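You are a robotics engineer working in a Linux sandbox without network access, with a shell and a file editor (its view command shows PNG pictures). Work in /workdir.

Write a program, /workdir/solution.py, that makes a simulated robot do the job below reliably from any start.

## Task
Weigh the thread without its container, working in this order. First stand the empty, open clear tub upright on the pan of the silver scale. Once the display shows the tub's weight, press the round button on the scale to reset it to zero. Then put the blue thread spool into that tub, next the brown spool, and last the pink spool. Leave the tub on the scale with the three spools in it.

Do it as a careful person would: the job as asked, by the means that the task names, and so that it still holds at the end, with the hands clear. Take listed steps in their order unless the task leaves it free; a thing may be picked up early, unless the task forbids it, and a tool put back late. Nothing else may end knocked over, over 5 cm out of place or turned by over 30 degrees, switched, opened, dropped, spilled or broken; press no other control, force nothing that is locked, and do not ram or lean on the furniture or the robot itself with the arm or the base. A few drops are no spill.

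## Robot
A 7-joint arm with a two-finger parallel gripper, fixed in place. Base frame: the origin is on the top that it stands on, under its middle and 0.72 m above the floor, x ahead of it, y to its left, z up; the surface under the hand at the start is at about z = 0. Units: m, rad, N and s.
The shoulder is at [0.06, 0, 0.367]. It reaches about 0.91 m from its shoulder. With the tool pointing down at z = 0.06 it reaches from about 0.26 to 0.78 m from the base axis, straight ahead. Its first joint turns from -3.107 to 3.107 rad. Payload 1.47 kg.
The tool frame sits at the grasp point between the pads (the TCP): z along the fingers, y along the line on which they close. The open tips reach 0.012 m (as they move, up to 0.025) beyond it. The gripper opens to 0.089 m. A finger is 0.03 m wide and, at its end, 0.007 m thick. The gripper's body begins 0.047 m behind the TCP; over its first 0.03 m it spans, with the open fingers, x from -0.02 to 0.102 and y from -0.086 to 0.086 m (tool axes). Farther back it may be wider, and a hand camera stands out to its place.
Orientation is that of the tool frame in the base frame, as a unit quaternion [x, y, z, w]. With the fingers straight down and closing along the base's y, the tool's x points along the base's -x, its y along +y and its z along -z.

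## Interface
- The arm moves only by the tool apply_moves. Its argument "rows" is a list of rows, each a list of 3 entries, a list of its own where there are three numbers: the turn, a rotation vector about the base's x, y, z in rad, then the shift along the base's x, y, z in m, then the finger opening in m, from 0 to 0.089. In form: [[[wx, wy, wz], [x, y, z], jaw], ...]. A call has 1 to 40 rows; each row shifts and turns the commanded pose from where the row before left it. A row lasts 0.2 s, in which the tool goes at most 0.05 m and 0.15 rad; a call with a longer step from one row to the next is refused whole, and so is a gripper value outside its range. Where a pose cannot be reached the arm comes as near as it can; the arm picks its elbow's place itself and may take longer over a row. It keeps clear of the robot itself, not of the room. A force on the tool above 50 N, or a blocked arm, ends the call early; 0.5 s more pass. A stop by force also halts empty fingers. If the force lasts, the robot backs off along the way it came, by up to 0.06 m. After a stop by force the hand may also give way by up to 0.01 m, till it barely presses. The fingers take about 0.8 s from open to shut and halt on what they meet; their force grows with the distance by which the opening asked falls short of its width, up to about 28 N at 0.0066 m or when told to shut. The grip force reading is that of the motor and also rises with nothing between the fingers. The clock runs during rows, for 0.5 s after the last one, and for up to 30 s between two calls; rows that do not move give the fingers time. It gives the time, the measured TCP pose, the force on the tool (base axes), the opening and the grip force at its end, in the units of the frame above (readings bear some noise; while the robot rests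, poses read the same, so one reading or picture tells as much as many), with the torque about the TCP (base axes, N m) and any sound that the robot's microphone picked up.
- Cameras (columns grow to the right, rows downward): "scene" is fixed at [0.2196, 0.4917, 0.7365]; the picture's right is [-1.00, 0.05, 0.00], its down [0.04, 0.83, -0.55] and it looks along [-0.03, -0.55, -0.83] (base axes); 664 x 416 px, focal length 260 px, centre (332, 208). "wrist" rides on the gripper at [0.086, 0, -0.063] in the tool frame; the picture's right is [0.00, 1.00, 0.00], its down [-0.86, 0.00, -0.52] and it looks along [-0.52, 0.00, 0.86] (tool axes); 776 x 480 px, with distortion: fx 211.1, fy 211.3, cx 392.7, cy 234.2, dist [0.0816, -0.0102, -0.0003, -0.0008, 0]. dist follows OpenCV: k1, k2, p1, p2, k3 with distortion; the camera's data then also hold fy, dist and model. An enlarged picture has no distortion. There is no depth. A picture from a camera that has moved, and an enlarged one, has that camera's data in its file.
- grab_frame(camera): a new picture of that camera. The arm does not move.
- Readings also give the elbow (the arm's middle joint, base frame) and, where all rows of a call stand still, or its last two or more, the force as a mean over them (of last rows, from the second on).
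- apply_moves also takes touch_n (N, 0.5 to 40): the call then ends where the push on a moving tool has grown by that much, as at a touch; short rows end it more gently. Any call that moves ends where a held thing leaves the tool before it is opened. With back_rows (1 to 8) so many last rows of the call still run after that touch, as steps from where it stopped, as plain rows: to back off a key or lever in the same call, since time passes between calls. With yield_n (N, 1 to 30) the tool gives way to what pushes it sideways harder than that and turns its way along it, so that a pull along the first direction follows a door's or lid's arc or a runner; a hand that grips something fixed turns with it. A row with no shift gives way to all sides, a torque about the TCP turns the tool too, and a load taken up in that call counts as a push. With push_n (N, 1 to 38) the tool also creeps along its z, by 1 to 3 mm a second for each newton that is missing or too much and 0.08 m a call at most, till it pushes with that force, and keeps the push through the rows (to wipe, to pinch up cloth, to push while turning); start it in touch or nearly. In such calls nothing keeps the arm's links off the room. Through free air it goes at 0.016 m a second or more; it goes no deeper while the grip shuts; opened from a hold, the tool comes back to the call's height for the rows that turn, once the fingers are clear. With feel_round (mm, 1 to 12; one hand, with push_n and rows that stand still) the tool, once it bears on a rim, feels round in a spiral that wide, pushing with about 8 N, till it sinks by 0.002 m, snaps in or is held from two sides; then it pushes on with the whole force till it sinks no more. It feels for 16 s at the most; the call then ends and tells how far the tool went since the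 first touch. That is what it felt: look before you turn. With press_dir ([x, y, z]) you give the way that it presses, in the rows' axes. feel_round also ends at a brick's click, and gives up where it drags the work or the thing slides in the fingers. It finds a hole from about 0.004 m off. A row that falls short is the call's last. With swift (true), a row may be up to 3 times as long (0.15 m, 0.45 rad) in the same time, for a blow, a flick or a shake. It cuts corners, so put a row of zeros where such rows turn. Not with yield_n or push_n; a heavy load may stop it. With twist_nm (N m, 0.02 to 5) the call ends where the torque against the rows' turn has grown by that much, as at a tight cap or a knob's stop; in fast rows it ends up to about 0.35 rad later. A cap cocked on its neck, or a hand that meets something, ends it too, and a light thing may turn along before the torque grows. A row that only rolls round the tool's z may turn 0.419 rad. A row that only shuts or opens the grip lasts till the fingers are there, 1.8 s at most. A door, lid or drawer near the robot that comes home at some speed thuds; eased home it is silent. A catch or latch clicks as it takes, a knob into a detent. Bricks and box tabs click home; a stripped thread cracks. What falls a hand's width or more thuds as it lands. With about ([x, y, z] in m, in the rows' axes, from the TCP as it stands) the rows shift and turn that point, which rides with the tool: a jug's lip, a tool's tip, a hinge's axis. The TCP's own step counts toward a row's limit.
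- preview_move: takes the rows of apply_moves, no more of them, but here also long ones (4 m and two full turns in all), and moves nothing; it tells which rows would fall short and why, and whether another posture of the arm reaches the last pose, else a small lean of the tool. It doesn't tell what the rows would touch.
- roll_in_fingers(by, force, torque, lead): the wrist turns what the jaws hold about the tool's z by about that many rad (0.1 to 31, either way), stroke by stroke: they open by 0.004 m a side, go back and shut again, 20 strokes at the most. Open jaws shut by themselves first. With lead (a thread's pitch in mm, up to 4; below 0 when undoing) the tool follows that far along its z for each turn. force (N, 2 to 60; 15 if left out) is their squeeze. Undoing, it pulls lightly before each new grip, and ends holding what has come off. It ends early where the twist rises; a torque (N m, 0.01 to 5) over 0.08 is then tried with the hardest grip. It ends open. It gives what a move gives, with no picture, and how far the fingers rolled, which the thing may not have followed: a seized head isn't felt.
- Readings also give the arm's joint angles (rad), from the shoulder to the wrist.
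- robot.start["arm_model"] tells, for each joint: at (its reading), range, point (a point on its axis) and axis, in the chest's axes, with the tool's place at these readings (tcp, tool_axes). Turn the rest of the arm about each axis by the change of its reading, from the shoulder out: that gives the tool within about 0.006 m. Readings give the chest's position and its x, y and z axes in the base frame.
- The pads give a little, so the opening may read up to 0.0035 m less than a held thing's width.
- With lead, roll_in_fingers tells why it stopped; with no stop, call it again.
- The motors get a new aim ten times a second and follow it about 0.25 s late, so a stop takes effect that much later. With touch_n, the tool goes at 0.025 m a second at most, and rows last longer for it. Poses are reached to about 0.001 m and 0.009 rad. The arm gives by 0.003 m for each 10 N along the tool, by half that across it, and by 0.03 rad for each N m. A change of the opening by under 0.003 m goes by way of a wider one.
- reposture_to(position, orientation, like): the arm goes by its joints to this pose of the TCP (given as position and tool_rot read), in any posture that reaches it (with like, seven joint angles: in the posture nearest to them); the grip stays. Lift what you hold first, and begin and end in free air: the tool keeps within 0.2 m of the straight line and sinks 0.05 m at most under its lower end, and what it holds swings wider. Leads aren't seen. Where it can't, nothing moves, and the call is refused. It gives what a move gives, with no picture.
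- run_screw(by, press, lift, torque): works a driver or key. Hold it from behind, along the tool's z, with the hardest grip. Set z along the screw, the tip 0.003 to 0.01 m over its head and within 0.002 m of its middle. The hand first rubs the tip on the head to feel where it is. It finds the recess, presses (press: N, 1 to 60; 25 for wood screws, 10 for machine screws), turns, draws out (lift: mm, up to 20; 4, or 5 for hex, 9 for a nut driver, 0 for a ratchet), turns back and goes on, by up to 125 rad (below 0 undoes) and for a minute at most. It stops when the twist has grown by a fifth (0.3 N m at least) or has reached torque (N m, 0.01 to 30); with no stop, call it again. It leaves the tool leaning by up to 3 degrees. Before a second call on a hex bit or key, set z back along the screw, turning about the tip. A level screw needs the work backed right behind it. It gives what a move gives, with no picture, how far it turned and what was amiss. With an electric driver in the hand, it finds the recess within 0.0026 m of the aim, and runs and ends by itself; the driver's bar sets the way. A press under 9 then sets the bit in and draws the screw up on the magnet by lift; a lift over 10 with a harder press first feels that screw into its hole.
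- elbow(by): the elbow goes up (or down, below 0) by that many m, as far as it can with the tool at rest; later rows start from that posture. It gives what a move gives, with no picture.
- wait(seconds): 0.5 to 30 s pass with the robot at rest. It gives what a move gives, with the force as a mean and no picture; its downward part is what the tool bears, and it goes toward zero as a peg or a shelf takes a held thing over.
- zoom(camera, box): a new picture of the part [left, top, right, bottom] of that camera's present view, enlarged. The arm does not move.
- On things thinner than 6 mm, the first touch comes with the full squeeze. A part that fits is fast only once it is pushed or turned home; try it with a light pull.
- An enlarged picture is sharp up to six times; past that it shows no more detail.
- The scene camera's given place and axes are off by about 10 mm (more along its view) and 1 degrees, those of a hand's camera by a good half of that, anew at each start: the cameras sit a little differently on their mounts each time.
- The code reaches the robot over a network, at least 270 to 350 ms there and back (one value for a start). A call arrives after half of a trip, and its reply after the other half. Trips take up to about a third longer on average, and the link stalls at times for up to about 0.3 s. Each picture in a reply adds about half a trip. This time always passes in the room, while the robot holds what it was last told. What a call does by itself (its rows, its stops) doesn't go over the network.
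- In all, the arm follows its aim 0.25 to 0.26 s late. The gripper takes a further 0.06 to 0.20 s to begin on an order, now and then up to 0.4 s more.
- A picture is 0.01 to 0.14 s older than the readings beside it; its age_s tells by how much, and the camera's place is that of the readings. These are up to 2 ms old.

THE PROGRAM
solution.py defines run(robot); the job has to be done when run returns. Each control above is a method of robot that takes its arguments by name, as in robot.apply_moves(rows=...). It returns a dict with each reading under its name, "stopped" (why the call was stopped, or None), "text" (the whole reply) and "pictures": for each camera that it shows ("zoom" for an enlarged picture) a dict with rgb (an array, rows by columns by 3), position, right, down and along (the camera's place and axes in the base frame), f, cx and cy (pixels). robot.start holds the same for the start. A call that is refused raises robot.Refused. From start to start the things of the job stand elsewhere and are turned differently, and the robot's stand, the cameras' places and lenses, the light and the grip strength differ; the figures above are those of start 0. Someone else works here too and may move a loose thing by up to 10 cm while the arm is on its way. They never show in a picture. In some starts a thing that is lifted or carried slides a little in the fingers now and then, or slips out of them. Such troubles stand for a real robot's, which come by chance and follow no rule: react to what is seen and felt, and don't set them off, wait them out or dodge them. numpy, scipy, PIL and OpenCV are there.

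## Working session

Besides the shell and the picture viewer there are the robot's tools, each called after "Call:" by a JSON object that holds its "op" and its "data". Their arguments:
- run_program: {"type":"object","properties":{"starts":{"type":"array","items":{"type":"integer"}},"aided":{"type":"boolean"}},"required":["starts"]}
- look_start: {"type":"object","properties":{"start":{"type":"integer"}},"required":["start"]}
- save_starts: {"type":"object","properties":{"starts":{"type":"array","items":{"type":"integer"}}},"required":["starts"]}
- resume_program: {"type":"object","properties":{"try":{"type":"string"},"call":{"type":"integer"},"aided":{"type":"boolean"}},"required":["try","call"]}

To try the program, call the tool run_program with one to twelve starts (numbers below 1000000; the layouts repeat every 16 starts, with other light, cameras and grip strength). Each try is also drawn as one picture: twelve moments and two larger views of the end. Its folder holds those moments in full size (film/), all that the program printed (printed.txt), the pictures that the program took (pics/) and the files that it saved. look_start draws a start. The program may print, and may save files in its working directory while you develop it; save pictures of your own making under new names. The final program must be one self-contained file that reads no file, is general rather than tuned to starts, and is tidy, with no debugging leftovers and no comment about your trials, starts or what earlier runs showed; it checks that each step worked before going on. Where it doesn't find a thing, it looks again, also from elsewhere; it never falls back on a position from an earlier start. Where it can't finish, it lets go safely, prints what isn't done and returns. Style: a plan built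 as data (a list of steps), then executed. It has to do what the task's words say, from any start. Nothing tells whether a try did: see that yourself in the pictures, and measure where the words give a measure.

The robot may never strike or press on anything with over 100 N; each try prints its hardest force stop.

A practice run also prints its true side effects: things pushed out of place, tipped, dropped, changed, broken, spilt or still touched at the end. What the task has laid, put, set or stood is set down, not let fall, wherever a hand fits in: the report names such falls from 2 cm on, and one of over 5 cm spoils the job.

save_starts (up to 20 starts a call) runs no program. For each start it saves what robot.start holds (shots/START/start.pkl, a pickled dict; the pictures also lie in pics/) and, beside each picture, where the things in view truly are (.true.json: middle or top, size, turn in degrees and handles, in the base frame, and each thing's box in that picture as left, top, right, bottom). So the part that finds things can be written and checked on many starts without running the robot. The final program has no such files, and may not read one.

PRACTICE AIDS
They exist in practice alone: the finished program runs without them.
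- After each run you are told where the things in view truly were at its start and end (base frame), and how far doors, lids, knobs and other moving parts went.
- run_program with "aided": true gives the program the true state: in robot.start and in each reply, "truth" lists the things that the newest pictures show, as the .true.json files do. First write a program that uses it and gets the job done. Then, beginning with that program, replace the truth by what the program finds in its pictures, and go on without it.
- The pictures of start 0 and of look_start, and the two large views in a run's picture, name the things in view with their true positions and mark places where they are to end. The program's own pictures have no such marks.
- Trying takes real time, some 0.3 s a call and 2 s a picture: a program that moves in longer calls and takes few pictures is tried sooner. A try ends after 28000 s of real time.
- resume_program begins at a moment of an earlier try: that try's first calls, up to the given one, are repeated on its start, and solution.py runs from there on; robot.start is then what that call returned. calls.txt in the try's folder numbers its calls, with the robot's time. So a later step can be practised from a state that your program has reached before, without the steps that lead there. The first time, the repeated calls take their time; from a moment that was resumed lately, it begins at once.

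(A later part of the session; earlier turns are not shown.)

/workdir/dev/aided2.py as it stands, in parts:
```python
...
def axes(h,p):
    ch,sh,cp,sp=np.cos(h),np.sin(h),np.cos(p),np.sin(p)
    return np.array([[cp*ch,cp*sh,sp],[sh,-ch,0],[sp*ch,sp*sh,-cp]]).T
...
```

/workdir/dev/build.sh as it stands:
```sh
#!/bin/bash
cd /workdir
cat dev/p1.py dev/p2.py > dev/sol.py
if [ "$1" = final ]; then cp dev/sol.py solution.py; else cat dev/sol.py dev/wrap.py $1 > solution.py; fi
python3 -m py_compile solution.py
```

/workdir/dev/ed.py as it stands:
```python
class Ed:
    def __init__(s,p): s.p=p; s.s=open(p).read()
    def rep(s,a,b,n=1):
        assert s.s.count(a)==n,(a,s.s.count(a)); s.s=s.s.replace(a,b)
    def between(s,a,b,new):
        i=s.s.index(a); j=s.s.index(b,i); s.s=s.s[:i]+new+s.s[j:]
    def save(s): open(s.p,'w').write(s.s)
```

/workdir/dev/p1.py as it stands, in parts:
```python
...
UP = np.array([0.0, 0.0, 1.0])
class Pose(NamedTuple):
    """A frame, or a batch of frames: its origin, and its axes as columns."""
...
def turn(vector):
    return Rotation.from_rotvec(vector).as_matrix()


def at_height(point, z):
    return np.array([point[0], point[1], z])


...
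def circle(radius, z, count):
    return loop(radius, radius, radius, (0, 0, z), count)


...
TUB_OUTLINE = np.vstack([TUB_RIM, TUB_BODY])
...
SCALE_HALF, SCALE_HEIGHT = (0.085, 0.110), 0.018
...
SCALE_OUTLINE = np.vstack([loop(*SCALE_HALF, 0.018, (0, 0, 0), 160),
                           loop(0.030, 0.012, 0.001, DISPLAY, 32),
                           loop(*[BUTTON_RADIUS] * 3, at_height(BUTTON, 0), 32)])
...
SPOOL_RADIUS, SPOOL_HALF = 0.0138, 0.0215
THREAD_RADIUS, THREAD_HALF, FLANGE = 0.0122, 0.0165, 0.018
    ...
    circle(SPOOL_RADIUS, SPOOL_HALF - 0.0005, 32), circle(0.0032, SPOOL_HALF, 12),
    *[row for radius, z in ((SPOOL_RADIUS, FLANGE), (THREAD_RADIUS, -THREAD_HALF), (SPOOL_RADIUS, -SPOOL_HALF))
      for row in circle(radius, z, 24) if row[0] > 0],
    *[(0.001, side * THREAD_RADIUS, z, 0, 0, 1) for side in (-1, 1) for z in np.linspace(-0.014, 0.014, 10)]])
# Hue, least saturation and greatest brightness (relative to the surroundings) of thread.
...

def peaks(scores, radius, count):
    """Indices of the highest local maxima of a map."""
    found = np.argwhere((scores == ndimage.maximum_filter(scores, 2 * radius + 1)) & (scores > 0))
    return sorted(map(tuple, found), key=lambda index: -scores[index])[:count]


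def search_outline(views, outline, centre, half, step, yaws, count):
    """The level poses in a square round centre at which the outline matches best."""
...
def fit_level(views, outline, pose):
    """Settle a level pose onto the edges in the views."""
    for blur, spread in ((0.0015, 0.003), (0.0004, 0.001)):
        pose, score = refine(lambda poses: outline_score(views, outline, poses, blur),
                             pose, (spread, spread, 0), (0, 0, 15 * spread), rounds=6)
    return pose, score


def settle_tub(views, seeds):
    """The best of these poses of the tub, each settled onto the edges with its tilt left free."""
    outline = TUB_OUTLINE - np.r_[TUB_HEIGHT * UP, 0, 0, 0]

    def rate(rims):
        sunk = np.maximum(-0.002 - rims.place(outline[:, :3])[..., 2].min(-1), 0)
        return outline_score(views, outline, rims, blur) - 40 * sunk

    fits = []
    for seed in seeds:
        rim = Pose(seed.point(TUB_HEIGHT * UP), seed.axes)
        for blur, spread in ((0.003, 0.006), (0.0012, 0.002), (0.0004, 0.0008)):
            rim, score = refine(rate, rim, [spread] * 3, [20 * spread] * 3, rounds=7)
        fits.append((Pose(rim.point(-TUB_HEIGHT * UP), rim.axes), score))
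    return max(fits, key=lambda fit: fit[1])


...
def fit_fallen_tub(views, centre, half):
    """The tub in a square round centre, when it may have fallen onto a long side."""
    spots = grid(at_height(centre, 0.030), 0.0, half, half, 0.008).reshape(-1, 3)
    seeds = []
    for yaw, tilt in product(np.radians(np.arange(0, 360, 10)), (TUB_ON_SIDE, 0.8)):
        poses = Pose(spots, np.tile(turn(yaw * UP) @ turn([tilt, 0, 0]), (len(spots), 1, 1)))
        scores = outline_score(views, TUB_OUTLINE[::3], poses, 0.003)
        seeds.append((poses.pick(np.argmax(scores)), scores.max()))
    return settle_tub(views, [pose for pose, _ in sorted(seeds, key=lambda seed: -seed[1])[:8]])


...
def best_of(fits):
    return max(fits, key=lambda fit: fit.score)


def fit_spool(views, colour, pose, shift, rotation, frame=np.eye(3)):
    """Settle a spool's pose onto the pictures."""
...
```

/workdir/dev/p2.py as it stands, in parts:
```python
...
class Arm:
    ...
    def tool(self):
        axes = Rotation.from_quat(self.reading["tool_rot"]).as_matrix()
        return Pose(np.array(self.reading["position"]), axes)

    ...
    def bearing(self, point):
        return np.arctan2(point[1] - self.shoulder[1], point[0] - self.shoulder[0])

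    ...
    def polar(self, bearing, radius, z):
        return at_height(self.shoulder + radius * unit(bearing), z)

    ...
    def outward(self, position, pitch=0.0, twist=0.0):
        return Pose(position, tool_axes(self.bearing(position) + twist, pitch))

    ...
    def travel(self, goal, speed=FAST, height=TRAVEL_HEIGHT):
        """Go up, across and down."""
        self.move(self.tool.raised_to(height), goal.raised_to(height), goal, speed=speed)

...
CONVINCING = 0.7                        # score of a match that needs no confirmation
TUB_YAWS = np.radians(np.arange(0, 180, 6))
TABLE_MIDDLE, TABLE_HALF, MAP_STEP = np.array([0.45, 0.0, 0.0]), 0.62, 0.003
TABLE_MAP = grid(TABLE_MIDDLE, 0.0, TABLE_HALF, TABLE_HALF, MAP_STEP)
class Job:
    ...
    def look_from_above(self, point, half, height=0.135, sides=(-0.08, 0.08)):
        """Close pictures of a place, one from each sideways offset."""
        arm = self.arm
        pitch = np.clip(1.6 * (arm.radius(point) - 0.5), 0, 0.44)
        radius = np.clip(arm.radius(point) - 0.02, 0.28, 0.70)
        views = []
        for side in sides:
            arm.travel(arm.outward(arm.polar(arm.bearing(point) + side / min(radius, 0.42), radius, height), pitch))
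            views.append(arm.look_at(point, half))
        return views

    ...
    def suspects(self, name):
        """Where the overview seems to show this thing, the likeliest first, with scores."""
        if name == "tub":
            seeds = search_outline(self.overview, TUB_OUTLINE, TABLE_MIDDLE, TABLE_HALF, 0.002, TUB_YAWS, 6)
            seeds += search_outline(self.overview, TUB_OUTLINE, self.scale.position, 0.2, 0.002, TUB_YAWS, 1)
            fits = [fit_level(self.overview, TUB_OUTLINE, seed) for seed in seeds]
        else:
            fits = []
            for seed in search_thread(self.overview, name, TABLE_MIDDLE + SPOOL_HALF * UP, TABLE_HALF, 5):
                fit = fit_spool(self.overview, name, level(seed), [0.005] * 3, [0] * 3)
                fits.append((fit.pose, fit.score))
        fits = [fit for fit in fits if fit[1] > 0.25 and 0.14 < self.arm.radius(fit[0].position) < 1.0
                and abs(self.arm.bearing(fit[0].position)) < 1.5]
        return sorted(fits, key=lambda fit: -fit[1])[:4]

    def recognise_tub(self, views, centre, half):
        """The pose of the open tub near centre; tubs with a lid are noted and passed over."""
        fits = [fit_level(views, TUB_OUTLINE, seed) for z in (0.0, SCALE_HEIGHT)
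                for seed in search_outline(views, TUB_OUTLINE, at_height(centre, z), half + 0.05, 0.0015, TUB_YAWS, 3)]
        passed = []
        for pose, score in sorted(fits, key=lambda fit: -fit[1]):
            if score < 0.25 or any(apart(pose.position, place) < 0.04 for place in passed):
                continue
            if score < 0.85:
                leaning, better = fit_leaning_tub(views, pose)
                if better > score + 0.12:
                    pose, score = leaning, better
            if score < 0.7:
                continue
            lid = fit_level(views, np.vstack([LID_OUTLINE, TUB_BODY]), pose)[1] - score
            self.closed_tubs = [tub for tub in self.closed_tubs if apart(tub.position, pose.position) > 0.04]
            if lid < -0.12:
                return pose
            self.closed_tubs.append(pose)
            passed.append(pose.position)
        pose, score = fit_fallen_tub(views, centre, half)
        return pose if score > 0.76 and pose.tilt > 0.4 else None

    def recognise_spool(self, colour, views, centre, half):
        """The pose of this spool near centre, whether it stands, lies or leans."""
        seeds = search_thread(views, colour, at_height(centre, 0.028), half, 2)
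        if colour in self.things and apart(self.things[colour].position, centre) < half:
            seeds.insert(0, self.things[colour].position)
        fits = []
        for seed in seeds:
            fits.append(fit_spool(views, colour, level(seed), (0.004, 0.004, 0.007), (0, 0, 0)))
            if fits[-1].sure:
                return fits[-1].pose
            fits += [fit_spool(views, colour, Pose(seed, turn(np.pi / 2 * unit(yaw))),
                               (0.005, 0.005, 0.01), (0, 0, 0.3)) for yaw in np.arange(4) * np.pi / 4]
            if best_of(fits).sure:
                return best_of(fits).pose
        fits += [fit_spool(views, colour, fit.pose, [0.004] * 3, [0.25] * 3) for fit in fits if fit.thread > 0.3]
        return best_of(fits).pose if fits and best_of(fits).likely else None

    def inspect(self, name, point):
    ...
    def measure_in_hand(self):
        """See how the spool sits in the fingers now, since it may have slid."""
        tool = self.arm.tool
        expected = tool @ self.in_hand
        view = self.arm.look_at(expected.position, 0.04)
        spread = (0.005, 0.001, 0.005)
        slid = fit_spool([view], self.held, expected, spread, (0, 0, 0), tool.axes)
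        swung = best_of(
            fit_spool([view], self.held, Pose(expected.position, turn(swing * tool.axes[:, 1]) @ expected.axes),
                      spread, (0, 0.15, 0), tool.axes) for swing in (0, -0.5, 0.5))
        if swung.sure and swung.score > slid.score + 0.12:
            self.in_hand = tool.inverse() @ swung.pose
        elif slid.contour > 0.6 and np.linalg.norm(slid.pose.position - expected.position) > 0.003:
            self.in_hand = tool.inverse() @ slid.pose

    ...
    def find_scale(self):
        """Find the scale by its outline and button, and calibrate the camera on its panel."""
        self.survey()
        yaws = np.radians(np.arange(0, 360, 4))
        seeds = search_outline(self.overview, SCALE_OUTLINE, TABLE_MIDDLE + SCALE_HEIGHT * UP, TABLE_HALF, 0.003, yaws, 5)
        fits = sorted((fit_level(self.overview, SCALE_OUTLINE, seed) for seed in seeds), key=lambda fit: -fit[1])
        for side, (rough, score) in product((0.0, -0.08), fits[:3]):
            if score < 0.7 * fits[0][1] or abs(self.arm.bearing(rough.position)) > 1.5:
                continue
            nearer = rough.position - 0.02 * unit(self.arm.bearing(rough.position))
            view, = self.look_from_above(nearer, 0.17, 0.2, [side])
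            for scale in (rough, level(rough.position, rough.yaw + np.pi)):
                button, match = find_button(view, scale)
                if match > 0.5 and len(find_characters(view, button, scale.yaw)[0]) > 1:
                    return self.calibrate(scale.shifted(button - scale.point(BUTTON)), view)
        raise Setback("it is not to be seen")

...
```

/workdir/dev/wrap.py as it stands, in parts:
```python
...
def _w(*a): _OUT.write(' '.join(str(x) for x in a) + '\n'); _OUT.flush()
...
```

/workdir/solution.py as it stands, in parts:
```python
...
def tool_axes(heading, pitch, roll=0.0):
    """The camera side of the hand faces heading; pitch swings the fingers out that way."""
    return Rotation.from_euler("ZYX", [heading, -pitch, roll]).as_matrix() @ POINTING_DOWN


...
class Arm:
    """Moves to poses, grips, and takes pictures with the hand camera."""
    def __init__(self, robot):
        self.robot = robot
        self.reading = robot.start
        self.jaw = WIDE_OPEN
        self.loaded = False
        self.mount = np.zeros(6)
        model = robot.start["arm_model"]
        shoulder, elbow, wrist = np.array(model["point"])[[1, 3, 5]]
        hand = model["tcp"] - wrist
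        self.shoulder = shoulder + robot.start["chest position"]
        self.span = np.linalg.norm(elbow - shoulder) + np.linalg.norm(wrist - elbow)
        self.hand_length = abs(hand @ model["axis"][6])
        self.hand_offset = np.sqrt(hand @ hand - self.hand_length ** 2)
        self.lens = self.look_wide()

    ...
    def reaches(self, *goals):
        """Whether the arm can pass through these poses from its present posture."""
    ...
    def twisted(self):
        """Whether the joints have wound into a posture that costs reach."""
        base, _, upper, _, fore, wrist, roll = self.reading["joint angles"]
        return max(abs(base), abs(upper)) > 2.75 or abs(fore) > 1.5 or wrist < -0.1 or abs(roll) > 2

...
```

```bash
cd /workdir && PYTHONPATH=dev python3 - <<'E'
from ed import Ed
e=Ed('dev/p1.py')
e.rep('''    *[row for radius, z in ((SPOOL_RADIUS, FLANGE), (THREAD_RADIUS, -THREAD_HALF), (SPOOL_RADIUS, -SPOOL_HALF))
      for row in circle(radius, z, 24) if row[0] > 0],
''','''    *[row for ring in ((SPOOL_RADIUS, FLANGE), (THREAD_RADIUS, -THREAD_HALF), (SPOOL_RADIUS, -SPOOL_HALF))
      for row in circle(*ring, 24) if row[0] > 0],
''',1)
e.save()
e=Ed('dev/p2.py')
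e.rep('''            arm.travel(arm.outward(arm.polar(arm.bearing(point) + side / min(radius, 0.42), radius, height), pitch))
''','''            bearing = arm.bearing(point) + side / min(radius, 0.42)
            arm.travel(arm.outward(arm.polar(bearing, radius, height), pitch))
''',1)
e.rep('''        fits = [fit_level(views, TUB_OUTLINE, seed) for z in (0.0, SCALE_HEIGHT)
                for seed in search_outline(views, TUB_OUTLINE, at_height(centre, z), half + 0.05, 0.0015, TUB_YAWS, 3)]
''','''        floors = (at_height(centre, 0.0), at_height(centre, SCALE_HEIGHT))
        fits = [fit_level(views, TUB_OUTLINE, seed) for floor in floors
                for seed in search_outline(views, TUB_OUTLINE, floor, half + 0.05, 0.0015, TUB_YAWS, 3)]
''',1)
e.rep('''        fits += [fit_spool(views, colour, fit.pose, [0.004] * 3, [0.25] * 3) for fit in fits if fit.thread > 0.3]
''','''        fits += [fit_spool(views, colour, fit.pose, [0.004] * 3, [0.25] * 3)
                 for fit in fits if fit.thread > 0.3]
''',1)
e.rep('''        swung = best_of(
            fit_spool([view], self.held, Pose(expected.position, turn(swing * tool.axes[:, 1]) @ expected.axes),
                      spread, (0, 0.15, 0), tool.axes) for swing in (0, -0.5, 0.5))
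''','''        seeds = [Pose(expected.position, turn(by * tool.axes[:, 1]) @ expected.axes) for by in (0, -0.5, 0.5)]
        swung = best_of(fit_spool([view], self.held, seed, spread, (0, 0.15, 0), tool.axes) for seed in seeds)
''',1)
e.rep('''        yaws = np.radians(np.arange(0, 360, 4))
        seeds = search_outline(self.overview, SCALE_OUTLINE, TABLE_MIDDLE + SCALE_HEIGHT * UP, TABLE_HALF, 0.003, yaws, 5)
        fits = sorted((fit_level(self.overview, SCALE_OUTLINE, seed) for seed in seeds), key=lambda fit: -fit[1])
''','''        middle = at_height(TABLE_MIDDLE, SCALE_HEIGHT)
        seeds = search_outline(self.overview, SCALE_OUTLINE, middle, TABLE_HALF, 0.003, SCALE_YAWS, 5)
        fits = ranked(fit_level(self.overview, SCALE_OUTLINE, seed) for seed in seeds)
''',1)
e.rep('''TUB_YAWS = np.radians(np.arange(0, 180, 6))
''','''TUB_YAWS, SCALE_YAWS = np.radians(np.arange(0, 180, 6)), np.radians(np.arange(0, 360, 4))
''',1)
e.rep('sorted(fits, key=lambda fit: -fit[1])','ranked(fits)',2)
e.save()
e=Ed('dev/p1.py')
e.rep('''def peaks(scores''','''def ranked(fits):
    """Pairs of a pose and its score, the best first."""
    return sorted(fits, key=lambda fit: -fit[1])


def peaks(scores''',1)
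e.rep('return max(fits, key=lambda fit: fit[1])','return ranked(fits)[0]',1)
e.rep('sorted(seeds, key=lambda seed: -seed[1])','ranked(seeds)',1)
e.save()
E
bash dev/build.sh final && awk 'length>110 {print FILENAME": "FNR": "length}' solution.py; grep -n "ranked\|truth\|open(" solution.py; wc solution.py
```

```text
305:def ranked(fits):
366:    return ranked(fits)[0]
384:    return settle_tub(views, [pose for pose, _ in ranked(seeds)[:8]])
898:        return ranked(fits)[:4]
906:        for pose, score in ranked(fits):
1372:        fits = ranked(fit_level(self.overview, SCALE_OUTLINE, seed) for seed in seeds)
 1560  8299 74358 solution.py
```

Call:
{"op": "run_program", "data": {"starts": [48,49,50,51,52,53,54,55]}}

```text
start 48: the program ran to its end; ended at 411 s after 206 calls; force stops 0; side effects: none; picture: runs/023_start48/film.png
truly, at the start (base frame, m): sorting tub middle [0.436, 0.106, 0.02], turned -54.0 degrees; scale pan top [0.333, 0.387, 0.018], turned 48.0 degrees; scale tare button middle [0.447, 0.358, 0.019], slid to -0.0 (shut 0.0, open 0.002); thread spool middle [0.61, 0.337, 0.022], turned 3.0 degrees; thread spool middle [0.62, 0.437, 0.022], turned 94.0 degrees; thread spool middle [0.494, 0.018, 0.022], turned 63.0 degrees; scale middle [0.347, 0.375, 0.009], turned 48.0 degrees; shirt button tub lid middle [0.255, 0.226, 0.039], turned 53.0 degrees; 11 mm shirt button middle [0.253, 0.248, 0.004], turned 135.0 degrees; shirt button tub middle [0.255, 0.226, 0.02], turned 53.0 degrees; 11 mm shirt button middle [0.263, 0.237, 0.004], turned 94.0 degrees; top second notions cabinet drawer middle [0.129, 0.666, 0.248], slid to 0.0 (shut 0.0, open 0.125); top left notions cabinet drawer middle [0.06, 0.597, 0.248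], slid to 0.0 (shut 0.0, open 0.125); 11 mm shirt button middle [0.276, 0.225, 0.004], turned 94.0 degrees; 11 mm shirt button middle [0.242, 0.238, 0.004], turned 103.0 degrees; 11 mm shirt button middle [0.256, 0.225, 0.004], turned 111.0 degrees
truly, at the end (base frame, m): sorting tub middle [0.336, 0.385, 0.038], turned -33.0 degrees; scale pan top [0.333, 0.387, 0.018], turned 48.0 degrees; scale tare button middle [0.447, 0.358, 0.019], slid to -0.0 (shut 0.0, open 0.002); thread spool middle [0.319, 0.359, 0.042], turned 29.0 degrees; thread spool middle [0.338, 0.386, 0.042], turned 115.0 degrees; thread spool middle [0.351, 0.412, 0.042], turned -79.0 degrees; scale middle [0.347, 0.375, 0.009], turned 48.0 degrees; shirt button tub lid middle [0.255, 0.226, 0.039], turned 53.0 degrees; 11 mm shirt button middle [0.276, 0.225, 0.004], turned 94.0 degrees; shirt button tub middle [0.255, 0.226, 0.02], turned 53.0 degrees; 11 mm shirt button middle [0.263, 0.237, 0.004], turned 94.0 degrees; 11 mm shirt button middle [0.253, 0.248, 0.004], turned 135.0 degrees; 11 mm shirt button middle [0.265, 0.214, 0.004], turned 127.0 degrees; 11 mm shirt button middle [0.256, 0.225, 0.004], turned 111.0 degrees; 11 mm shirt button middle [0.242, 0.238, 0.004], turned 103.0 degrees; 11 mm shirt button middle [0.258, 0.204, 0.004], turned 49.0 degrees
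truly, parts that move: scale tare button slides from 0 (shut) to 2 (open) mm: -0 at the start, -0 to 1.4 on the way, -0 at the end; top second notions cabinet drawer slides from 0 (shut) to 125 (open) mm: 0 at the start, 0 to 0 on the way, 0 at the end; top left notions cabinet drawer slides from 0 (shut) to 125 (open) mm: 0 at the start, 0 to 0 on the way, 0 at the end; third right notions cabinet drawer slides from 0 (shut) to 125 (open) mm: 0 at the start, 0 to 0 on the way, 0 at the end
put the brown spool into the tub: something is no longer where it was
put the pink spool into the tub: it slipped out of the fingers

start 49: the program ran to its end; ended at 244 s after 219 calls; force stops 0; side effects: none; picture: runs/023_start49/film.png
truly, at the start (base frame, m): sorting tub middle [0.257, -0.129, 0.02], turned 47.0 degrees; scale pan top [0.333, 0.316, 0.018], turned 48.0 degrees; scale tare button middle [0.447, 0.287, 0.019], slid to -0.0 (shut 0.0, open 0.002); thread spool middle [0.533, 0.184, 0.022], turned 7.0 degrees; thread spool middle [0.581, 0.335, 0.022], turned 152.0 degrees; thread spool middle [0.397, 0.025, 0.022], turned -72.0 degrees; shirt button tub lid middle [0.255, 0.156, 0.039], turned 53.0 degrees; shirt button tub middle [0.255, 0.156, 0.02], turned 53.0 degrees; 11 mm shirt button middle [0.276, 0.154, 0.004], turned 94.0 degrees; 11 mm shirt button middle [0.265, 0.144, 0.004], turned 127.0 degrees; 11 mm shirt button middle [0.258, 0.133, 0.004], turned 49.0 degrees; 11 mm shirt button middle [0.263, 0.166, 0.004], turned 94.0 degrees; 11 mm shirt button middle [0.256, 0.155, 0.004], turned 111.0 degrees; 11 mm shirt button middle [0.253, 0.177, 0.004], turned 135.0 degrees; 11 mm shirt button middle [0.244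, 0.147, 0.004], turned 45.0 degrees; scale middle [0.346, 0.304, 0.009], turned 48.0 degrees
truly, at the end (base frame, m): sorting tub middle [0.177, -0.088, 0.02], turned 47.0 degrees; scale pan top [0.333, 0.316, 0.018], turned 48.0 degrees; scale tare button middle [0.447, 0.287, 0.019], slid to -0.0 (shut 0.0, open 0.002); thread spool middle [0.533, 0.184, 0.022], turned 7.0 degrees; thread spool middle [0.581, 0.335, 0.022], turned 152.0 degrees; thread spool middle [0.397, 0.025, 0.022], turned -72.0 degrees; sorting tub lid middle [0.205, 0.042, 0.004], turned 129.0 degrees; shirt button tub lid middle [0.255, 0.156, 0.039], turned 53.0 degrees; 11 mm shirt button middle [0.258, 0.133, 0.004], turned 49.0 degrees; 11 mm shirt button middle [0.265, 0.144, 0.004], turned 127.0 degrees; shirt button tub middle [0.255, 0.156, 0.02], turned 53.0 degrees; 11 mm shirt button middle [0.276, 0.154, 0.004], turned 94.0 degrees; 11 mm shirt button middle [0.244, 0.147, 0.004], turned 45.0 degrees; 11 mm shirt button middle [0.256, 0.155, 0.004], turned 111.0 degrees; 11 mm shirt button middle [0.233, 0.157, 0.004], turned 48.0 degrees; 11 mm shirt button middle [0.263, 0.166, 0.004], turned 94.0 degrees
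truly, parts that move: scale tare button slides from 0 (shut) to 2 (open) mm: -0 at the start, -0 to -0 on the way, -0 at the end
stand the tub on the pan: something is no longer where it was
stand the tub on the pan: there is no free pose for the hand within reach
stand the tub on the pan: there is no free pose for the hand within reach
stand the tub on the pan: there is no free pose for the hand within reach
stand the tub on the pan: there is no free pose for the hand within reach
stand the tub on the pan: there is no free pose for the hand within reach
stand the tub on the pan: there is no free pose for the hand within reach
stand the tub on the pan: there is no free pose for the hand within reach
stand the tub on the pan: there is no free pose for the hand within reach
stand the tub on the pan: there is no free pose for the hand within reach
stand the tub on the pan: there is no free pose for the hand within reach
stand the tub on the pan: there is no free pose for the hand within reach
Not done: stand the tub on the pan; wait for the tub's weight; reset the scale to zero; put the blue spool into the tub; put the brown spool into the tub; put the pink spool into the tub; check the result

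start 50: the program ran to its end; ended at 294 s after 146 calls; force stops 0; side effects: none; picture: runs/023_start50/film.png
truly, at the start (base frame, m): sorting tub middle [0.259, -0.288, 0.02], turned -68.0 degrees; scale pan top [0.333, 0.245, 0.018], turned 48.0 degrees; scale tare button middle [0.447, 0.217, 0.019], slid to -0.0 (shut 0.0, open 0.002); thread spool middle [0.431, 0.327, 0.022], turned 115.0 degrees; thread spool middle [0.656, 0.324, 0.022], turned 97.0 degrees; thread spool middle [0.43, 0.066, 0.022], turned -22.0 degrees; sorting tub lid middle [0.205, -0.028, 0.004], turned 129.0 degrees; shirt button tub lid middle [0.255, 0.085, 0.039], turned 53.0 degrees; 11 mm shirt button middle [0.258, 0.062, 0.004], turned 49.0 degrees; 11 mm shirt button middle [0.265, 0.073, 0.004], turned 127.0 degrees; shirt button tub middle [0.255, 0.085, 0.02], turned 53.0 degrees; 11 mm shirt button middle [0.276, 0.083, 0.004], turned 94.0 degrees; 11 mm shirt button middle [0.244, 0.076, 0.004], turned 45.0 degrees; 11 mm shirt button middle [0.256, 0.084, 0.004], turned 111.0 degrees; 11 mm shirt button middle [0.263, 0.095, 0.004], turned 94.0 degrees; 11 mm shirt button middle [0.233, 0.086, 0.004], turned 48.0 degrees
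truly, at the end (base frame, m): sorting tub middle [0.333, 0.243, 0.038], turned -48.0 degrees; scale pan top [0.333, 0.245, 0.018], turned 48.0 degrees; scale tare button middle [0.447, 0.217, 0.019], slid to -0.0 (shut 0.0, open 0.002); thread spool middle [0.309, 0.222, 0.042], turned 115.0 degrees; thread spool middle [0.332, 0.241, 0.042], turned 110.0 degrees; thread spool middle [0.356, 0.262, 0.042], turned 10.0 degrees; scale middle [0.347, 0.233, 0.009], turned 48.0 degrees; shirt button tub lid middle [0.255, 0.085, 0.039], turned 53.0 degrees; 11 mm shirt button middle [0.276, 0.083, 0.004], turned 94.0 degrees; shirt button tub middle [0.255, 0.085, 0.02], turned 53.0 degrees; 11 mm shirt button middle [0.263, 0.095, 0.004], turned 94.0 degrees; 11 mm shirt button middle [0.253, 0.107, 0.004], turned 135.0 degrees; 11 mm shirt button middle [0.265, 0.073, 0.004], turned 127.0 degrees; 11 mm shirt button middle [0.256, 0.084, 0.004], turned 111.0 degrees; 11 mm shirt button middle [0.242, 0.097, 0.004], turned 103.0 degrees; 11 mm shirt button middle [0.258, 0.062, 0.004], turned 49.0 degrees
truly, parts that move: scale tare button slides from 0 (shut) to 2 (open) mm: -0 at the start, -0 to 1.3 on the way, -0 at the end

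start 51: the program ran to its end; ended at 282 s after 144 calls; force stops 0; side effects: none; picture: runs/023_start51/film.png
truly, at the start (base frame, m): sorting tub middle [0.24, -0.214, 0.02], turned -14.0 degrees; scale pan top [0.333, 0.245, 0.018], turned 48.0 degrees; scale tare button middle [0.447, 0.217, 0.019], slid to -0.0 (shut 0.0, open 0.002); thread spool middle [0.555, 0.17, 0.022], turned -126.0 degrees; thread spool middle [0.636, 0.229, 0.022], turned 54.0 degrees; thread spool middle [0.515, -0.05, 0.022], turned -79.0 degrees; shirt button tub lid middle [0.255, 0.085, 0.039], turned 53.0 degrees; 11 mm shirt button middle [0.276, 0.083, 0.004], turned 94.0 degrees; shirt button tub middle [0.255, 0.085, 0.02], turned 53.0 degrees; 11 mm shirt button middle [0.265, 0.073, 0.004], turned 127.0 degrees; 11 mm shirt button middle [0.263, 0.095, 0.004], turned 94.0 degrees; sorting tub lid middle [0.205, -0.028, 0.004], turned 129.0 degrees; scale middle [0.347, 0.233, 0.009], turned 48.0 degrees
truly, at the end (base frame, m): sorting tub middle [0.334, 0.243, 0.038], turned 131.0 degrees; scale pan top [0.333, 0.245, 0.018], turned 48.0 degrees; scale tare button middle [0.447, 0.217, 0.019], slid to -0.0 (shut 0.0, open 0.002); thread spool middle [0.311, 0.224, 0.042], turned -104.0 degrees; thread spool middle [0.335, 0.244, 0.042], turned 74.0 degrees; thread spool middle [0.357, 0.264, 0.042], turned -33.0 degrees; scale middle [0.347, 0.233, 0.009], turned 48.0 degrees; shirt button tub lid middle [0.255, 0.085, 0.039], turned 53.0 degrees; 11 mm shirt button middle [0.276, 0.083, 0.004], turned 94.0 degrees; shirt button tub middle [0.255, 0.085, 0.02], turned 53.0 degrees; 11 mm shirt button middle [0.263, 0.095, 0.004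], turned 94.0 degrees; 11 mm shirt button middle [0.253, 0.107, 0.004], turned 135.0 degrees; 11 mm shirt button middle [0.265, 0.073, 0.004], turned 127.0 degrees; 11 mm shirt button middle [0.256, 0.084, 0.004], turned 111.0 degrees; 11 mm shirt button middle [0.242, 0.097, 0.004], turned 103.0 degrees; 11 mm shirt button middle [0.258, 0.062, 0.004], turned 49.0 degrees
truly, parts that move: scale tare button slides from 0 (shut) to 2 (open) mm: -0 at the start, -0 to 1.5 on the way, -0 at the end; top second notions cabinet drawer slides from 0 (shut) to 125 (open) mm: 0 at the start, 0 to 0 on the way, 0 at the end

start 52: the program ran to its end; ended at 630 s after 312 calls; force stops 0; side effects: none; picture: runs/023_start52/film.png
truly, at the start (base frame, m): sorting tub middle [0.47, -0.203, 0.02], turned 116.0 degrees; scale pan top [0.333, 0.245, 0.018], turned 48.0 degrees; scale tare button middle [0.447, 0.217, 0.019], slid to -0.0 (shut 0.0, open 0.002); thread spool middle [0.615, 0.191, 0.022], turned -171.0 degrees; thread spool middle [0.661, 0.281, 0.022], turned -152.0 degrees; thread spool middle [0.416, -0.091, 0.022], turned 34.0 degrees; scale middle [0.347, 0.233, 0.009], turned 48.0 degrees; yellow lid middle [0.495, 0.424, 0.004], turned 49.0 degrees; shirt button tub lid middle [0.255, 0.085, 0.039], turned 53.0 degrees; shirt button tub middle [0.255, 0.085, 0.02], turned 53.0 degrees
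truly, at the end (base frame, m): sorting tub middle [0.334, 0.243, 0.038], turned 131.0 degrees; scale pan top [0.333, 0.245, 0.018], turned 48.0 degrees; scale tare button middle [0.447, 0.217, 0.019], slid to -0.0 (shut 0.0, open 0.002); thread spool middle [0.31, 0.223, 0.042], turned -150.0 degrees; thread spool middle [0.336, 0.244, 0.042], turned -134.0 degrees; thread spool middle [0.359, 0.263, 0.042], turned 102.0 degrees; scale middle [0.347, 0.233, 0.009], turned 48.0 degrees; shirt button tub lid middle [0.255, 0.085, 0.039], turned 53.0 degrees; 11 mm shirt button middle [0.276, 0.083, 0.004], turned 94.0 degrees; shirt button tub middle [0.255, 0.085, 0.02], turned 53.0 degrees; 11 mm shirt button middle [0.263, 0.095, 0.004], turned 94.0 degrees; 11 mm shirt button middle [0.253, 0.107, 0.004], turned 135.0 degrees; 11 mm shirt button middle [0.265, 0.073, 0.004], turned 127.0 degrees; 11 mm shirt button middle [0.256, 0.084, 0.004], turned 111.0 degrees; 11 mm shirt button middle [0.242, 0.097, 0.004], turned 103.0 degrees; 11 mm shirt button middle [0.258, 0.062, 0.004], turned 49.0 degrees
truly, parts that move: scale tare button slides from 0 (shut) to 2 (open) mm: -0 at the start, -0 to 1.5 on the way, -0 at the end
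put the pink spool into the tub: the spool met something above the tub's floor
put the pink spool into the tub: the spool met something above the tub's floor
put the pink spool into the tub: the spool met something above the tub's floor
put the pink spool into the tub: the spool met something above the tub's floor
put the pink spool into the tub: something is no longer where it was
put the pink spool into the tub: the spool met something above the tub's floor

start 53: the program ran to its end; ended at 284 s after 142 calls; force stops 0; side effects: none; picture: runs/023_start53/film.png
truly, at the start (base frame, m): sorting tub middle [0.424, -0.18, 0.02], turned 80.0 degrees; scale pan top [0.333, 0.245, 0.018], turned 48.0 degrees; scale tare button middle [0.447, 0.217, 0.019], slid to -0.0 (shut 0.0, open 0.002); thread spool middle [0.564, 0.281, 0.022], turned -74.0 degrees; thread spool middle [0.685, 0.315, 0.022], turned 180.0 degrees; thread spool middle [0.348, -0.048, 0.022], turned 177.0 degrees; shirt button tub lid middle [0.255, 0.085, 0.039], turned 53.0 degrees; 11 mm shirt button middle [0.276, 0.083, 0.004], turned 94.0 degrees; shirt button tub middle [0.255, 0.085, 0.02], turned 53.0 degrees; sorting tub lid middle [0.205, -0.028, 0.004], turned 129.0 degrees; scale middle [0.347, 0.233, 0.009], turned 48.0 degrees
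truly, at the end (base frame, m): sorting tub middle [0.334, 0.245, 0.038], turned 132.0 degrees; scale pan top [0.333, 0.245, 0.018], turned 48.0 degrees; scale tare button middle [0.447, 0.217, 0.019], slid to -0.0 (shut 0.0, open 0.002); thread spool middle [0.309, 0.225, 0.042], turned -62.0 degrees; thread spool middle [0.334, 0.242, 0.042], turned -165.0 degrees; thread spool middle [0.358, 0.264, 0.042], turned -132.0 degrees; scale middle [0.347, 0.233, 0.009], turned 48.0 degrees; shirt button tub lid middle [0.255, 0.085, 0.039], turned 53.0 degrees; 11 mm shirt button middle [0.276, 0.083, 0.004], turned 94.0 degrees; shirt button tub middle [0.255, 0.085, 0.02], turned 53.0 degrees; 11 mm shirt button middle [0.263, 0.095, 0.004], turned 94.0 degrees; 11 mm shirt button middle [0.253, 0.107, 0.004], turned 135.0 degrees; 11 mm shirt button middle [0.265, 0.073, 0.004], turned 127.0 degrees; 11 mm shirt button middle [0.256, 0.084, 0.004], turned 111.0 degrees; 11 mm shirt button middle [0.242, 0.097, 0.004], turned 103.0 degrees; 11 mm shirt button middle [0.258, 0.062, 0.004], turned 49.0 degrees
truly, parts that move: scale tare button slides from 0 (shut) to 2 (open) mm: -0 at the start, -0 to 1.5 on the way, -0 at the end; top right notions cabinet drawer slides from 0 (shut) to 125 (open) mm: 0 at the start, 0 to 0 on the way, 0 at the end

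start 54: the program ran to its end; ended at 290 s after 150 calls; force stops 0; side effects: none; picture: runs/023_start54/film.png
truly, at the start (base frame, m): sorting tub middle [0.433, -0.154, 0.02], turned -164.0 degrees; scale pan top [0.333, 0.245, 0.018], turned 48.0 degrees; scale tare button middle [0.447, 0.217, 0.019], slid to -0.0 (shut 0.0, open 0.002); thread spool middle [0.554, 0.197, 0.022], turned 135.0 degrees; thread spool middle [0.633, 0.265, 0.022], turned 28.0 degrees; thread spool middle [0.54, 0.118, 0.022], turned 156.0 degrees; 18 mm spare button middle [0.217, 0.544, 0.232], turned 58.0 degrees; 18 mm spare button middle [0.234, 0.557, 0.232], turned 83.0 degrees; 18 mm spare button middle [0.248, 0.572, 0.232], turned 94.0 degrees; 18 mm spare button middle [0.215, 0.575, 0.232], turned 72.0 degrees; top second notions cabinet drawer middle [0.129, 0.524, 0.248], slid to 0.0 (shut 0.0, open 0.125); top third notions cabinet drawer middle [0.197, 0.593, 0.248], slid to 0.0 (shut 0.0, open 0.125); top left notions cabinet drawer middle [0.06, 0.456, 0.248], slid to 0.0 (shut 0.0, open 0.125); 18 mm spare button middle [0.287, 0.612, 0.159], turned 133.0 degrees; second second notions cabinet drawer middle [0.129, 0.524, 0.175], slid to 0.0 (shut 0.0, open 0.125); second third notions cabinet drawer middle [0.197, 0.593, 0.175], slid to 0.0 (shut 0.0, open 0.125)
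truly, at the end (base frame, m): sorting tub middle [0.335, 0.246, 0.038], turned -47.0 degrees; scale pan top [0.333, 0.245, 0.018], turned 48.0 degrees; scale tare button middle [0.447, 0.217, 0.019], slid to -0.0 (shut 0.0, open 0.002); thread spool middle [0.312, 0.225, 0.042], turned 158.0 degrees; thread spool middle [0.336, 0.247, 0.042], turned 49.0 degrees; thread spool middle [0.357, 0.268, 0.042], turned -177.0 degrees; scale middle [0.347, 0.233, 0.009], turned 48.0 degrees; shirt button tub lid middle [0.255, 0.085, 0.039], turned 53.0 degrees; 11 mm shirt button middle [0.276, 0.083, 0.004], turned 94.0 degrees; shirt button tub middle [0.255, 0.085, 0.02], turned 53.0 degrees; 11 mm shirt button middle [0.263, 0.095, 0.004], turned 94.0 degrees; 11 mm shirt button middle [0.265, 0.073, 0.004], turned 127.0 degrees; 11 mm shirt button middle [0.256, 0.084, 0.004], turned 111.0 degrees; 11 mm shirt button middle [0.242, 0.097, 0.004], turned 103.0 degrees; 11 mm shirt button middle [0.258, 0.062, 0.004], turned 49.0 degrees; 11 mm shirt button middle [0.244, 0.076, 0.004], turned 45.0 degrees
truly, parts that move: scale tare button slides from 0 (shut) to 2 (open) mm: -0 at the start, -0 to 1.5 on the way, -0 at the end; top second notions cabinet drawer slides from 0 (shut) to 125 (open) mm: 0 at the start, 0 to 0 on the way, 0 at the end; top third notions cabinet drawer slides from 0 (shut) to 125 (open) mm: 0 at the start, 0 to 0 on the way, 0 at the end; top left notions cabinet drawer slides from 0 (shut) to 125 (open) mm: 0 at the start, 0 to 0 on the way, 0 at the end; second second notions cabinet drawer slides from 0 (shut) to 125 (open) mm: 0 at the start, 0 to 0 on the way, 0 at the end; second third notions cabinet drawer slides from 0 (shut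) to 125 (open) mm: 0 at the start, 0 to 0 on the way, 0 at the end
stand the tub on the pan: something is no longer where it was

start 55: the program ran to its end; ended at 500 s after 249 calls; force stops 0; side effects: none; picture: runs/023_start55/film.png
truly, at the start (base frame, m): sorting tub middle [0.309, 0.084, 0.02], turned -55.0 degrees; scale pan top [0.709, 0.338, 0.018], turned 3.0 degrees; scale tare button middle [0.769, 0.237, 0.019], slid to -0.0 (shut 0.0, open 0.002); thread spool middle [0.82, 0.134, 0.022], turned -73.0 degrees; thread spool middle [0.896, 0.076, 0.022], turned -166.0 degrees; thread spool middle [0.634, 0.037, 0.022], turned 57.0 degrees; sorting tub lid middle [0.425, 0.235, 0.004], turned 84.0 degrees; shirt button tub lid middle [0.54, 0.28, 0.039], turned 8.0 degrees; shirt button tub middle [0.54, 0.28, 0.02], turned 8.0 degrees; hanging dark trousers middle [0.139, 0.676, 0.406], its own corners [[-0.073, 0.665, 0.147], [0.316, 0.665, 0.131], [0.29, 0.69, 0.159], [-0.01, 0.69, 0.158]], 5% lying open; floral offcut middle [0.253, 0.623, 0.001], its own corners [[-0.013, 0.638, 0.0], [0.073, 0.419, 0.0], [0.398, 0.514, 0.007], [0.331, 0.776, 0.0]], 66% lying open
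truly, at the end (base frame, m): sorting tub middle [0.707, 0.336, 0.038], turned -63.0 degrees; scale pan top [0.709, 0.338, 0.018], turned 3.0 degrees; scale tare button middle [0.769, 0.237, 0.019], slid to -0.0 (shut 0.0, open 0.002); thread spool middle [0.68, 0.321, 0.042], turned -56.0 degrees; thread spool middle [0.709, 0.336, 0.042], turned 170.0 degrees; thread spool middle [0.734, 0.347, 0.042], turned 72.0 degrees; scale middle [0.71, 0.32, 0.009], turned 3.0 degrees; shirt button tub lid middle [0.54, 0.28, 0.039], turned 8.0 degrees; 11 mm shirt button middle [0.554, 0.264, 0.004], turned 49.0 degrees; shirt button tub middle [0.54, 0.28, 0.02], turned 8.0 degrees; 11 mm shirt button middle [0.553, 0.281, 0.004], turned 49.0 degrees; 11 mm shirt button middle [0.554, 0.297, 0.004], turned 90.0 degrees; 11 mm shirt button middle [0.539, 0.264, 0.004], turned 82.0 degrees; 11 mm shirt button middle [0.541, 0.278, 0.004], turned 66.0 degrees; 11 mm shirt button middle [0.539, 0.298, 0.004], turned 58.0 degrees; 11 mm shirt button middle [0.526, 0.262, 0.004], turned 4.0 degrees
truly, parts that move: scale tare button slides from 0 (shut) to 2 (open) mm: -0 at the start, -0 to 1.4 on the way, -0 at the end; top left notions cabinet drawer slides from 0 (shut) to 125 (open) mm: 0 at the start, 0 to 0 on the way, 0 at the end
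put the pink spool into the tub: something is no longer where it was
put the pink spool into the tub: the spool met something above the tub's floor
put the pink spool into the tub: the spool met something above the tub's floor
```

```bash
cd /workdir && ls runs/023_start49 runs/023_start49/pics | head -30; sed -n 55,110p runs/023_start49/calls.txt | cut -c1-260
```

```text
runs/023_start49:
calls.txt
film
film.png
pics
printed.txt
solution.py

runs/023_start49/pics:
000_scene.json
000_scene.png
000_wrist.json
000_wrist.png
001_wrist.json
001_wrist.png
008_wrist.json
008_wrist.png
011_wrist.json
011_wrist.png
013_wrist.json
013_wrist.png
016_wrist.json
016_wrist.png
018_wrist.json
018_wrist.png
021_zoom.json
021_zoom.png
023_zoom.json
023_zoom.png
026_zoom.json
55 96.0 s apply_moves
56 97.9 s reposture_to
57 101.4 s apply_moves
58 101.8 s zoom
59 104.3 s apply_moves
60 104.7 s zoom
61 106.3 s preview_move
62 106.8 s preview_move
63 107.2 s preview_move
64 107.6 s preview_move
65 108.0 s preview_move
66 108.3 s preview_move
67 108.7 s preview_move
68 109.1 s preview_move
69 109.5 s preview_move
70 109.9 s preview_move
71 111.0 s apply_moves
72 113.4 s apply_moves
73 113.8 s zoom
74 116.3 s apply_moves
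75 116.7 s zoom
76 118.2 s preview_move
77 118.6 s preview_move
78 119.1 s preview_move
79 119.5 s preview_move
80 119.9 s preview_move
81 120.3 s preview_move
82 120.6 s preview_move
83 121.0 s preview_move
84 121.4 s preview_move
85 121.7 s preview_move
86 122.8 s apply_moves
87 125.2 s apply_moves
88 125.7 s zoom
89 128.2 s apply_moves
90 128.6 s zoom
91 130.1 s preview_move
92 130.5 s preview_move
93 130.8 s preview_move
94 131.2 s preview_move
95 131.6 s preview_move
96 131.9 s preview_move
97 132.4 s preview_move
98 132.8 s preview_move
99 133.1 s preview_move
100 133.5 s preview_move
101 134.6 s apply_moves
102 136.5 s apply_moves
103 136.9 s preview_move
104 139.4 s apply_moves
105 140.6 s reposture_to
106 144.1 s apply_moves
107 144.5 s zoom
108 146.9 s apply_moves
109 147.3 s zoom
110 148.7 s preview_move
```

View /workdir/runs/023_start49/film.png

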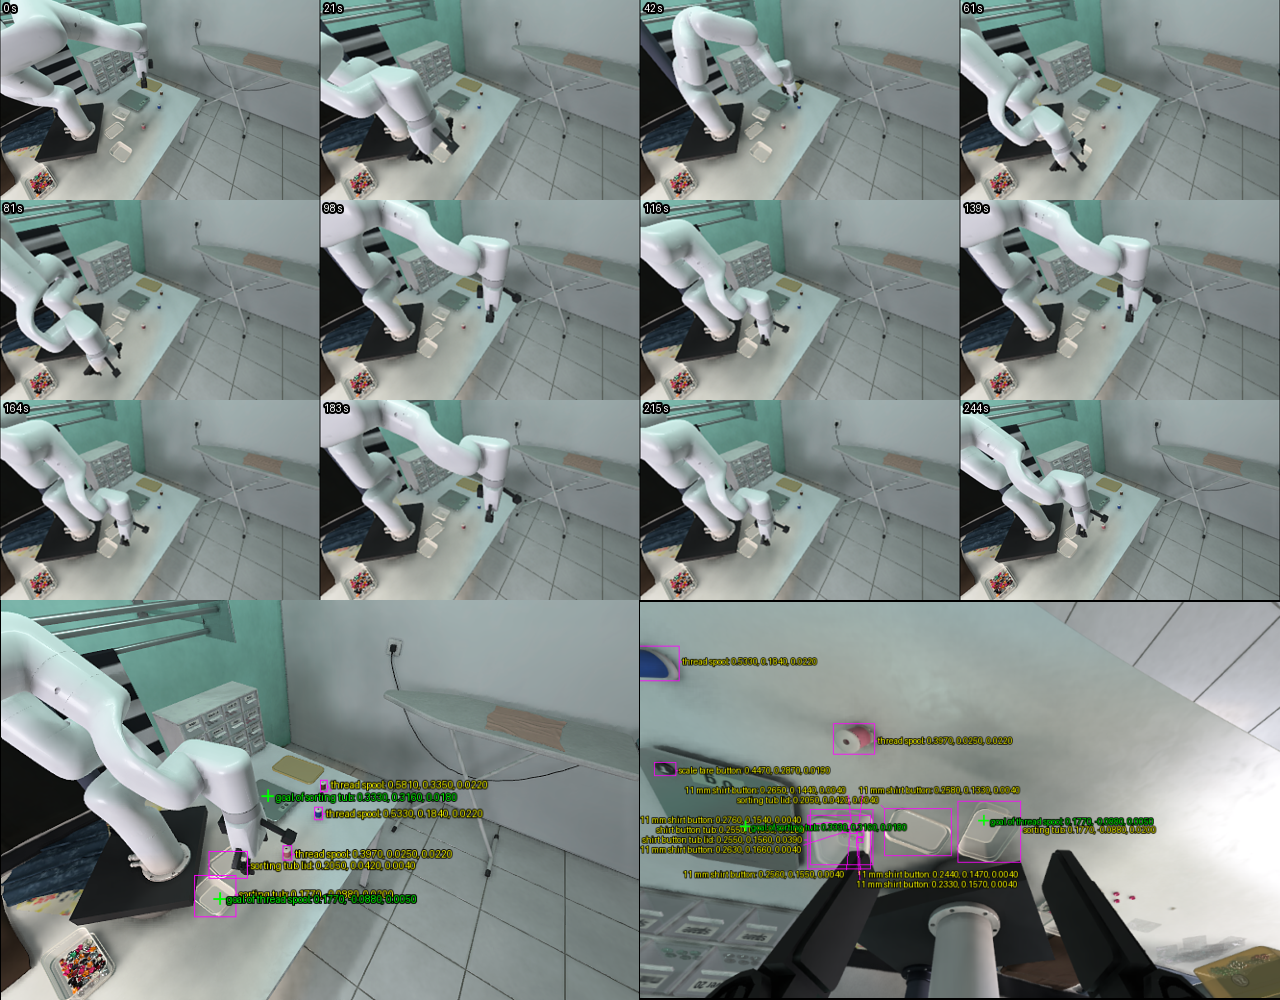

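```bash
cd /workdir && cp solution.py dev/final_023.py && cat > dev/x_inner.py <<'E'

def run(robot):
    import builtins
    arm = Arm(robot)
    _w('joints', arm.reading['joint angles'], arm.tool.position, arm.shoulder, arm.span, arm.hand_length, arm.hand_offset)
    _w(robot.start['arm_model'])
    texts = set()
    class R:
        def __getattr__(s, n):
            def f(**k):
                r = getattr(robot, n)(**k)
                s.text = r['text']
                return r
            return f
    arm.robot = R()
    b = -0.6
    def pose(r, z, twist, pitch, roll=0): return Pose(arm.polar(b, r, z), tool_axes(b + np.radians(twist), np.radians(pitch), np.radians(roll)))
    for twist, pitch, roll in [(0,0,0),(0,-10,0),(0,-20,0),(0,-30,0),(45,0,0),(45,-15,0),(45,-30,0),(90,0,0),(90,20,0),(90,-20,0),(90,35,0),(90,-30,0),(90,45,0),(90,0,15),(90,0,-15),(135,20,0),(135,35,0),(-90,35,0)]:
        out = []
        for z in (0.125, 0.075, 0.032):
            lo, hi = 0.06, 0.30
            why = ''
            for _ in range(6):
                r = (lo + hi) / 2
                ok = arm.reaches(pose(0.30, 0.125, twist, pitch, roll), pose(0.30, z, twist, pitch, roll), pose(r, z, twist, pitch, roll))
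                if ok: hi = r
                else: lo = r; why = arm.robot.text
            out.append(round(hi, 3))
        _w(twist, pitch, roll, out, why[:330].replace('\n', ' '))
E
bash dev/build.sh dev/x_inner.py
```

```text
(no output)
```

Call:
{"op": "resume_program", "data": {"try": "023_start49", "call": 60}}

```text
start 49: the program ran to its end; ended at 237 s after 325 calls; force stops 0; side effects: none; picture: runs/024_start49/film.png
truly, at the start (base frame, m): sorting tub middle [0.257, -0.129, 0.02], turned 47.0 degrees; scale pan top [0.333, 0.316, 0.018], turned 48.0 degrees; scale tare button middle [0.447, 0.287, 0.019], slid to -0.0 (shut 0.0, open 0.002); thread spool middle [0.533, 0.184, 0.022], turned 7.0 degrees; thread spool middle [0.581, 0.335, 0.022], turned 152.0 degrees; thread spool middle [0.397, 0.025, 0.022], turned -72.0 degrees; shirt button tub lid middle [0.255, 0.156, 0.039], turned 53.0 degrees; shirt button tub middle [0.255, 0.156, 0.02], turned 53.0 degrees; 11 mm shirt button middle [0.276, 0.154, 0.004], turned 94.0 degrees; 11 mm shirt button middle [0.265, 0.144, 0.004], turned 127.0 degrees; 11 mm shirt button middle [0.258, 0.133, 0.004], turned 49.0 degrees; 11 mm shirt button middle [0.263, 0.166, 0.004], turned 94.0 degrees; 11 mm shirt button middle [0.256, 0.155, 0.004], turned 111.0 degrees; 11 mm shirt button middle [0.253, 0.177, 0.004], turned 135.0 degrees; 11 mm shirt button middle [0.244, 0.147, 0.004], turned 45.0 degrees; scale middle [0.346, 0.304, 0.009], turned 48.0 degrees
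truly, at the end (base frame, m): sorting tub middle [0.177, -0.088, 0.02], turned 47.0 degrees; scale pan top [0.333, 0.316, 0.018], turned 48.0 degrees; thread spool middle [0.533, 0.184, 0.022], turned 7.0 degrees; thread spool middle [0.581, 0.335, 0.022], turned 152.0 degrees; thread spool middle [0.397, 0.025, 0.022], turned -72.0 degrees; sorting tub lid middle [0.205, 0.042, 0.004], turned 129.0 degrees; 11 mm shirt button middle [0.258, 0.133, 0.004], turned 49.0 degrees; shirt button tub lid middle [0.255, 0.156, 0.039], turned 53.0 degrees; 11 mm shirt button middle [0.265, 0.144, 0.004], turned 127.0 degrees; shirt button tub middle [0.255, 0.156, 0.02], turned 53.0 degrees; 11 mm shirt button middle [0.276, 0.154, 0.004], turned 94.0 degrees; 11 mm shirt button middle [0.244, 0.147, 0.004], turned 45.0 degrees; 11 mm shirt button middle [0.256, 0.155, 0.004], turned 111.0 degrees; 11 mm shirt button middle [0.263, 0.166, 0.004], turned 94.0 degrees; 11 mm shirt button middle [0.242, 0.168, 0.004], turned 103.0 degrees; 11 mm shirt button middle [0.253, 0.177, 0.004], turned 135.0 degrees
truly, parts that move: scale tare button slides from 0 (shut) to 2 (open) mm: -0 at the start, -0 to -0 on the way, -0 at the end
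```

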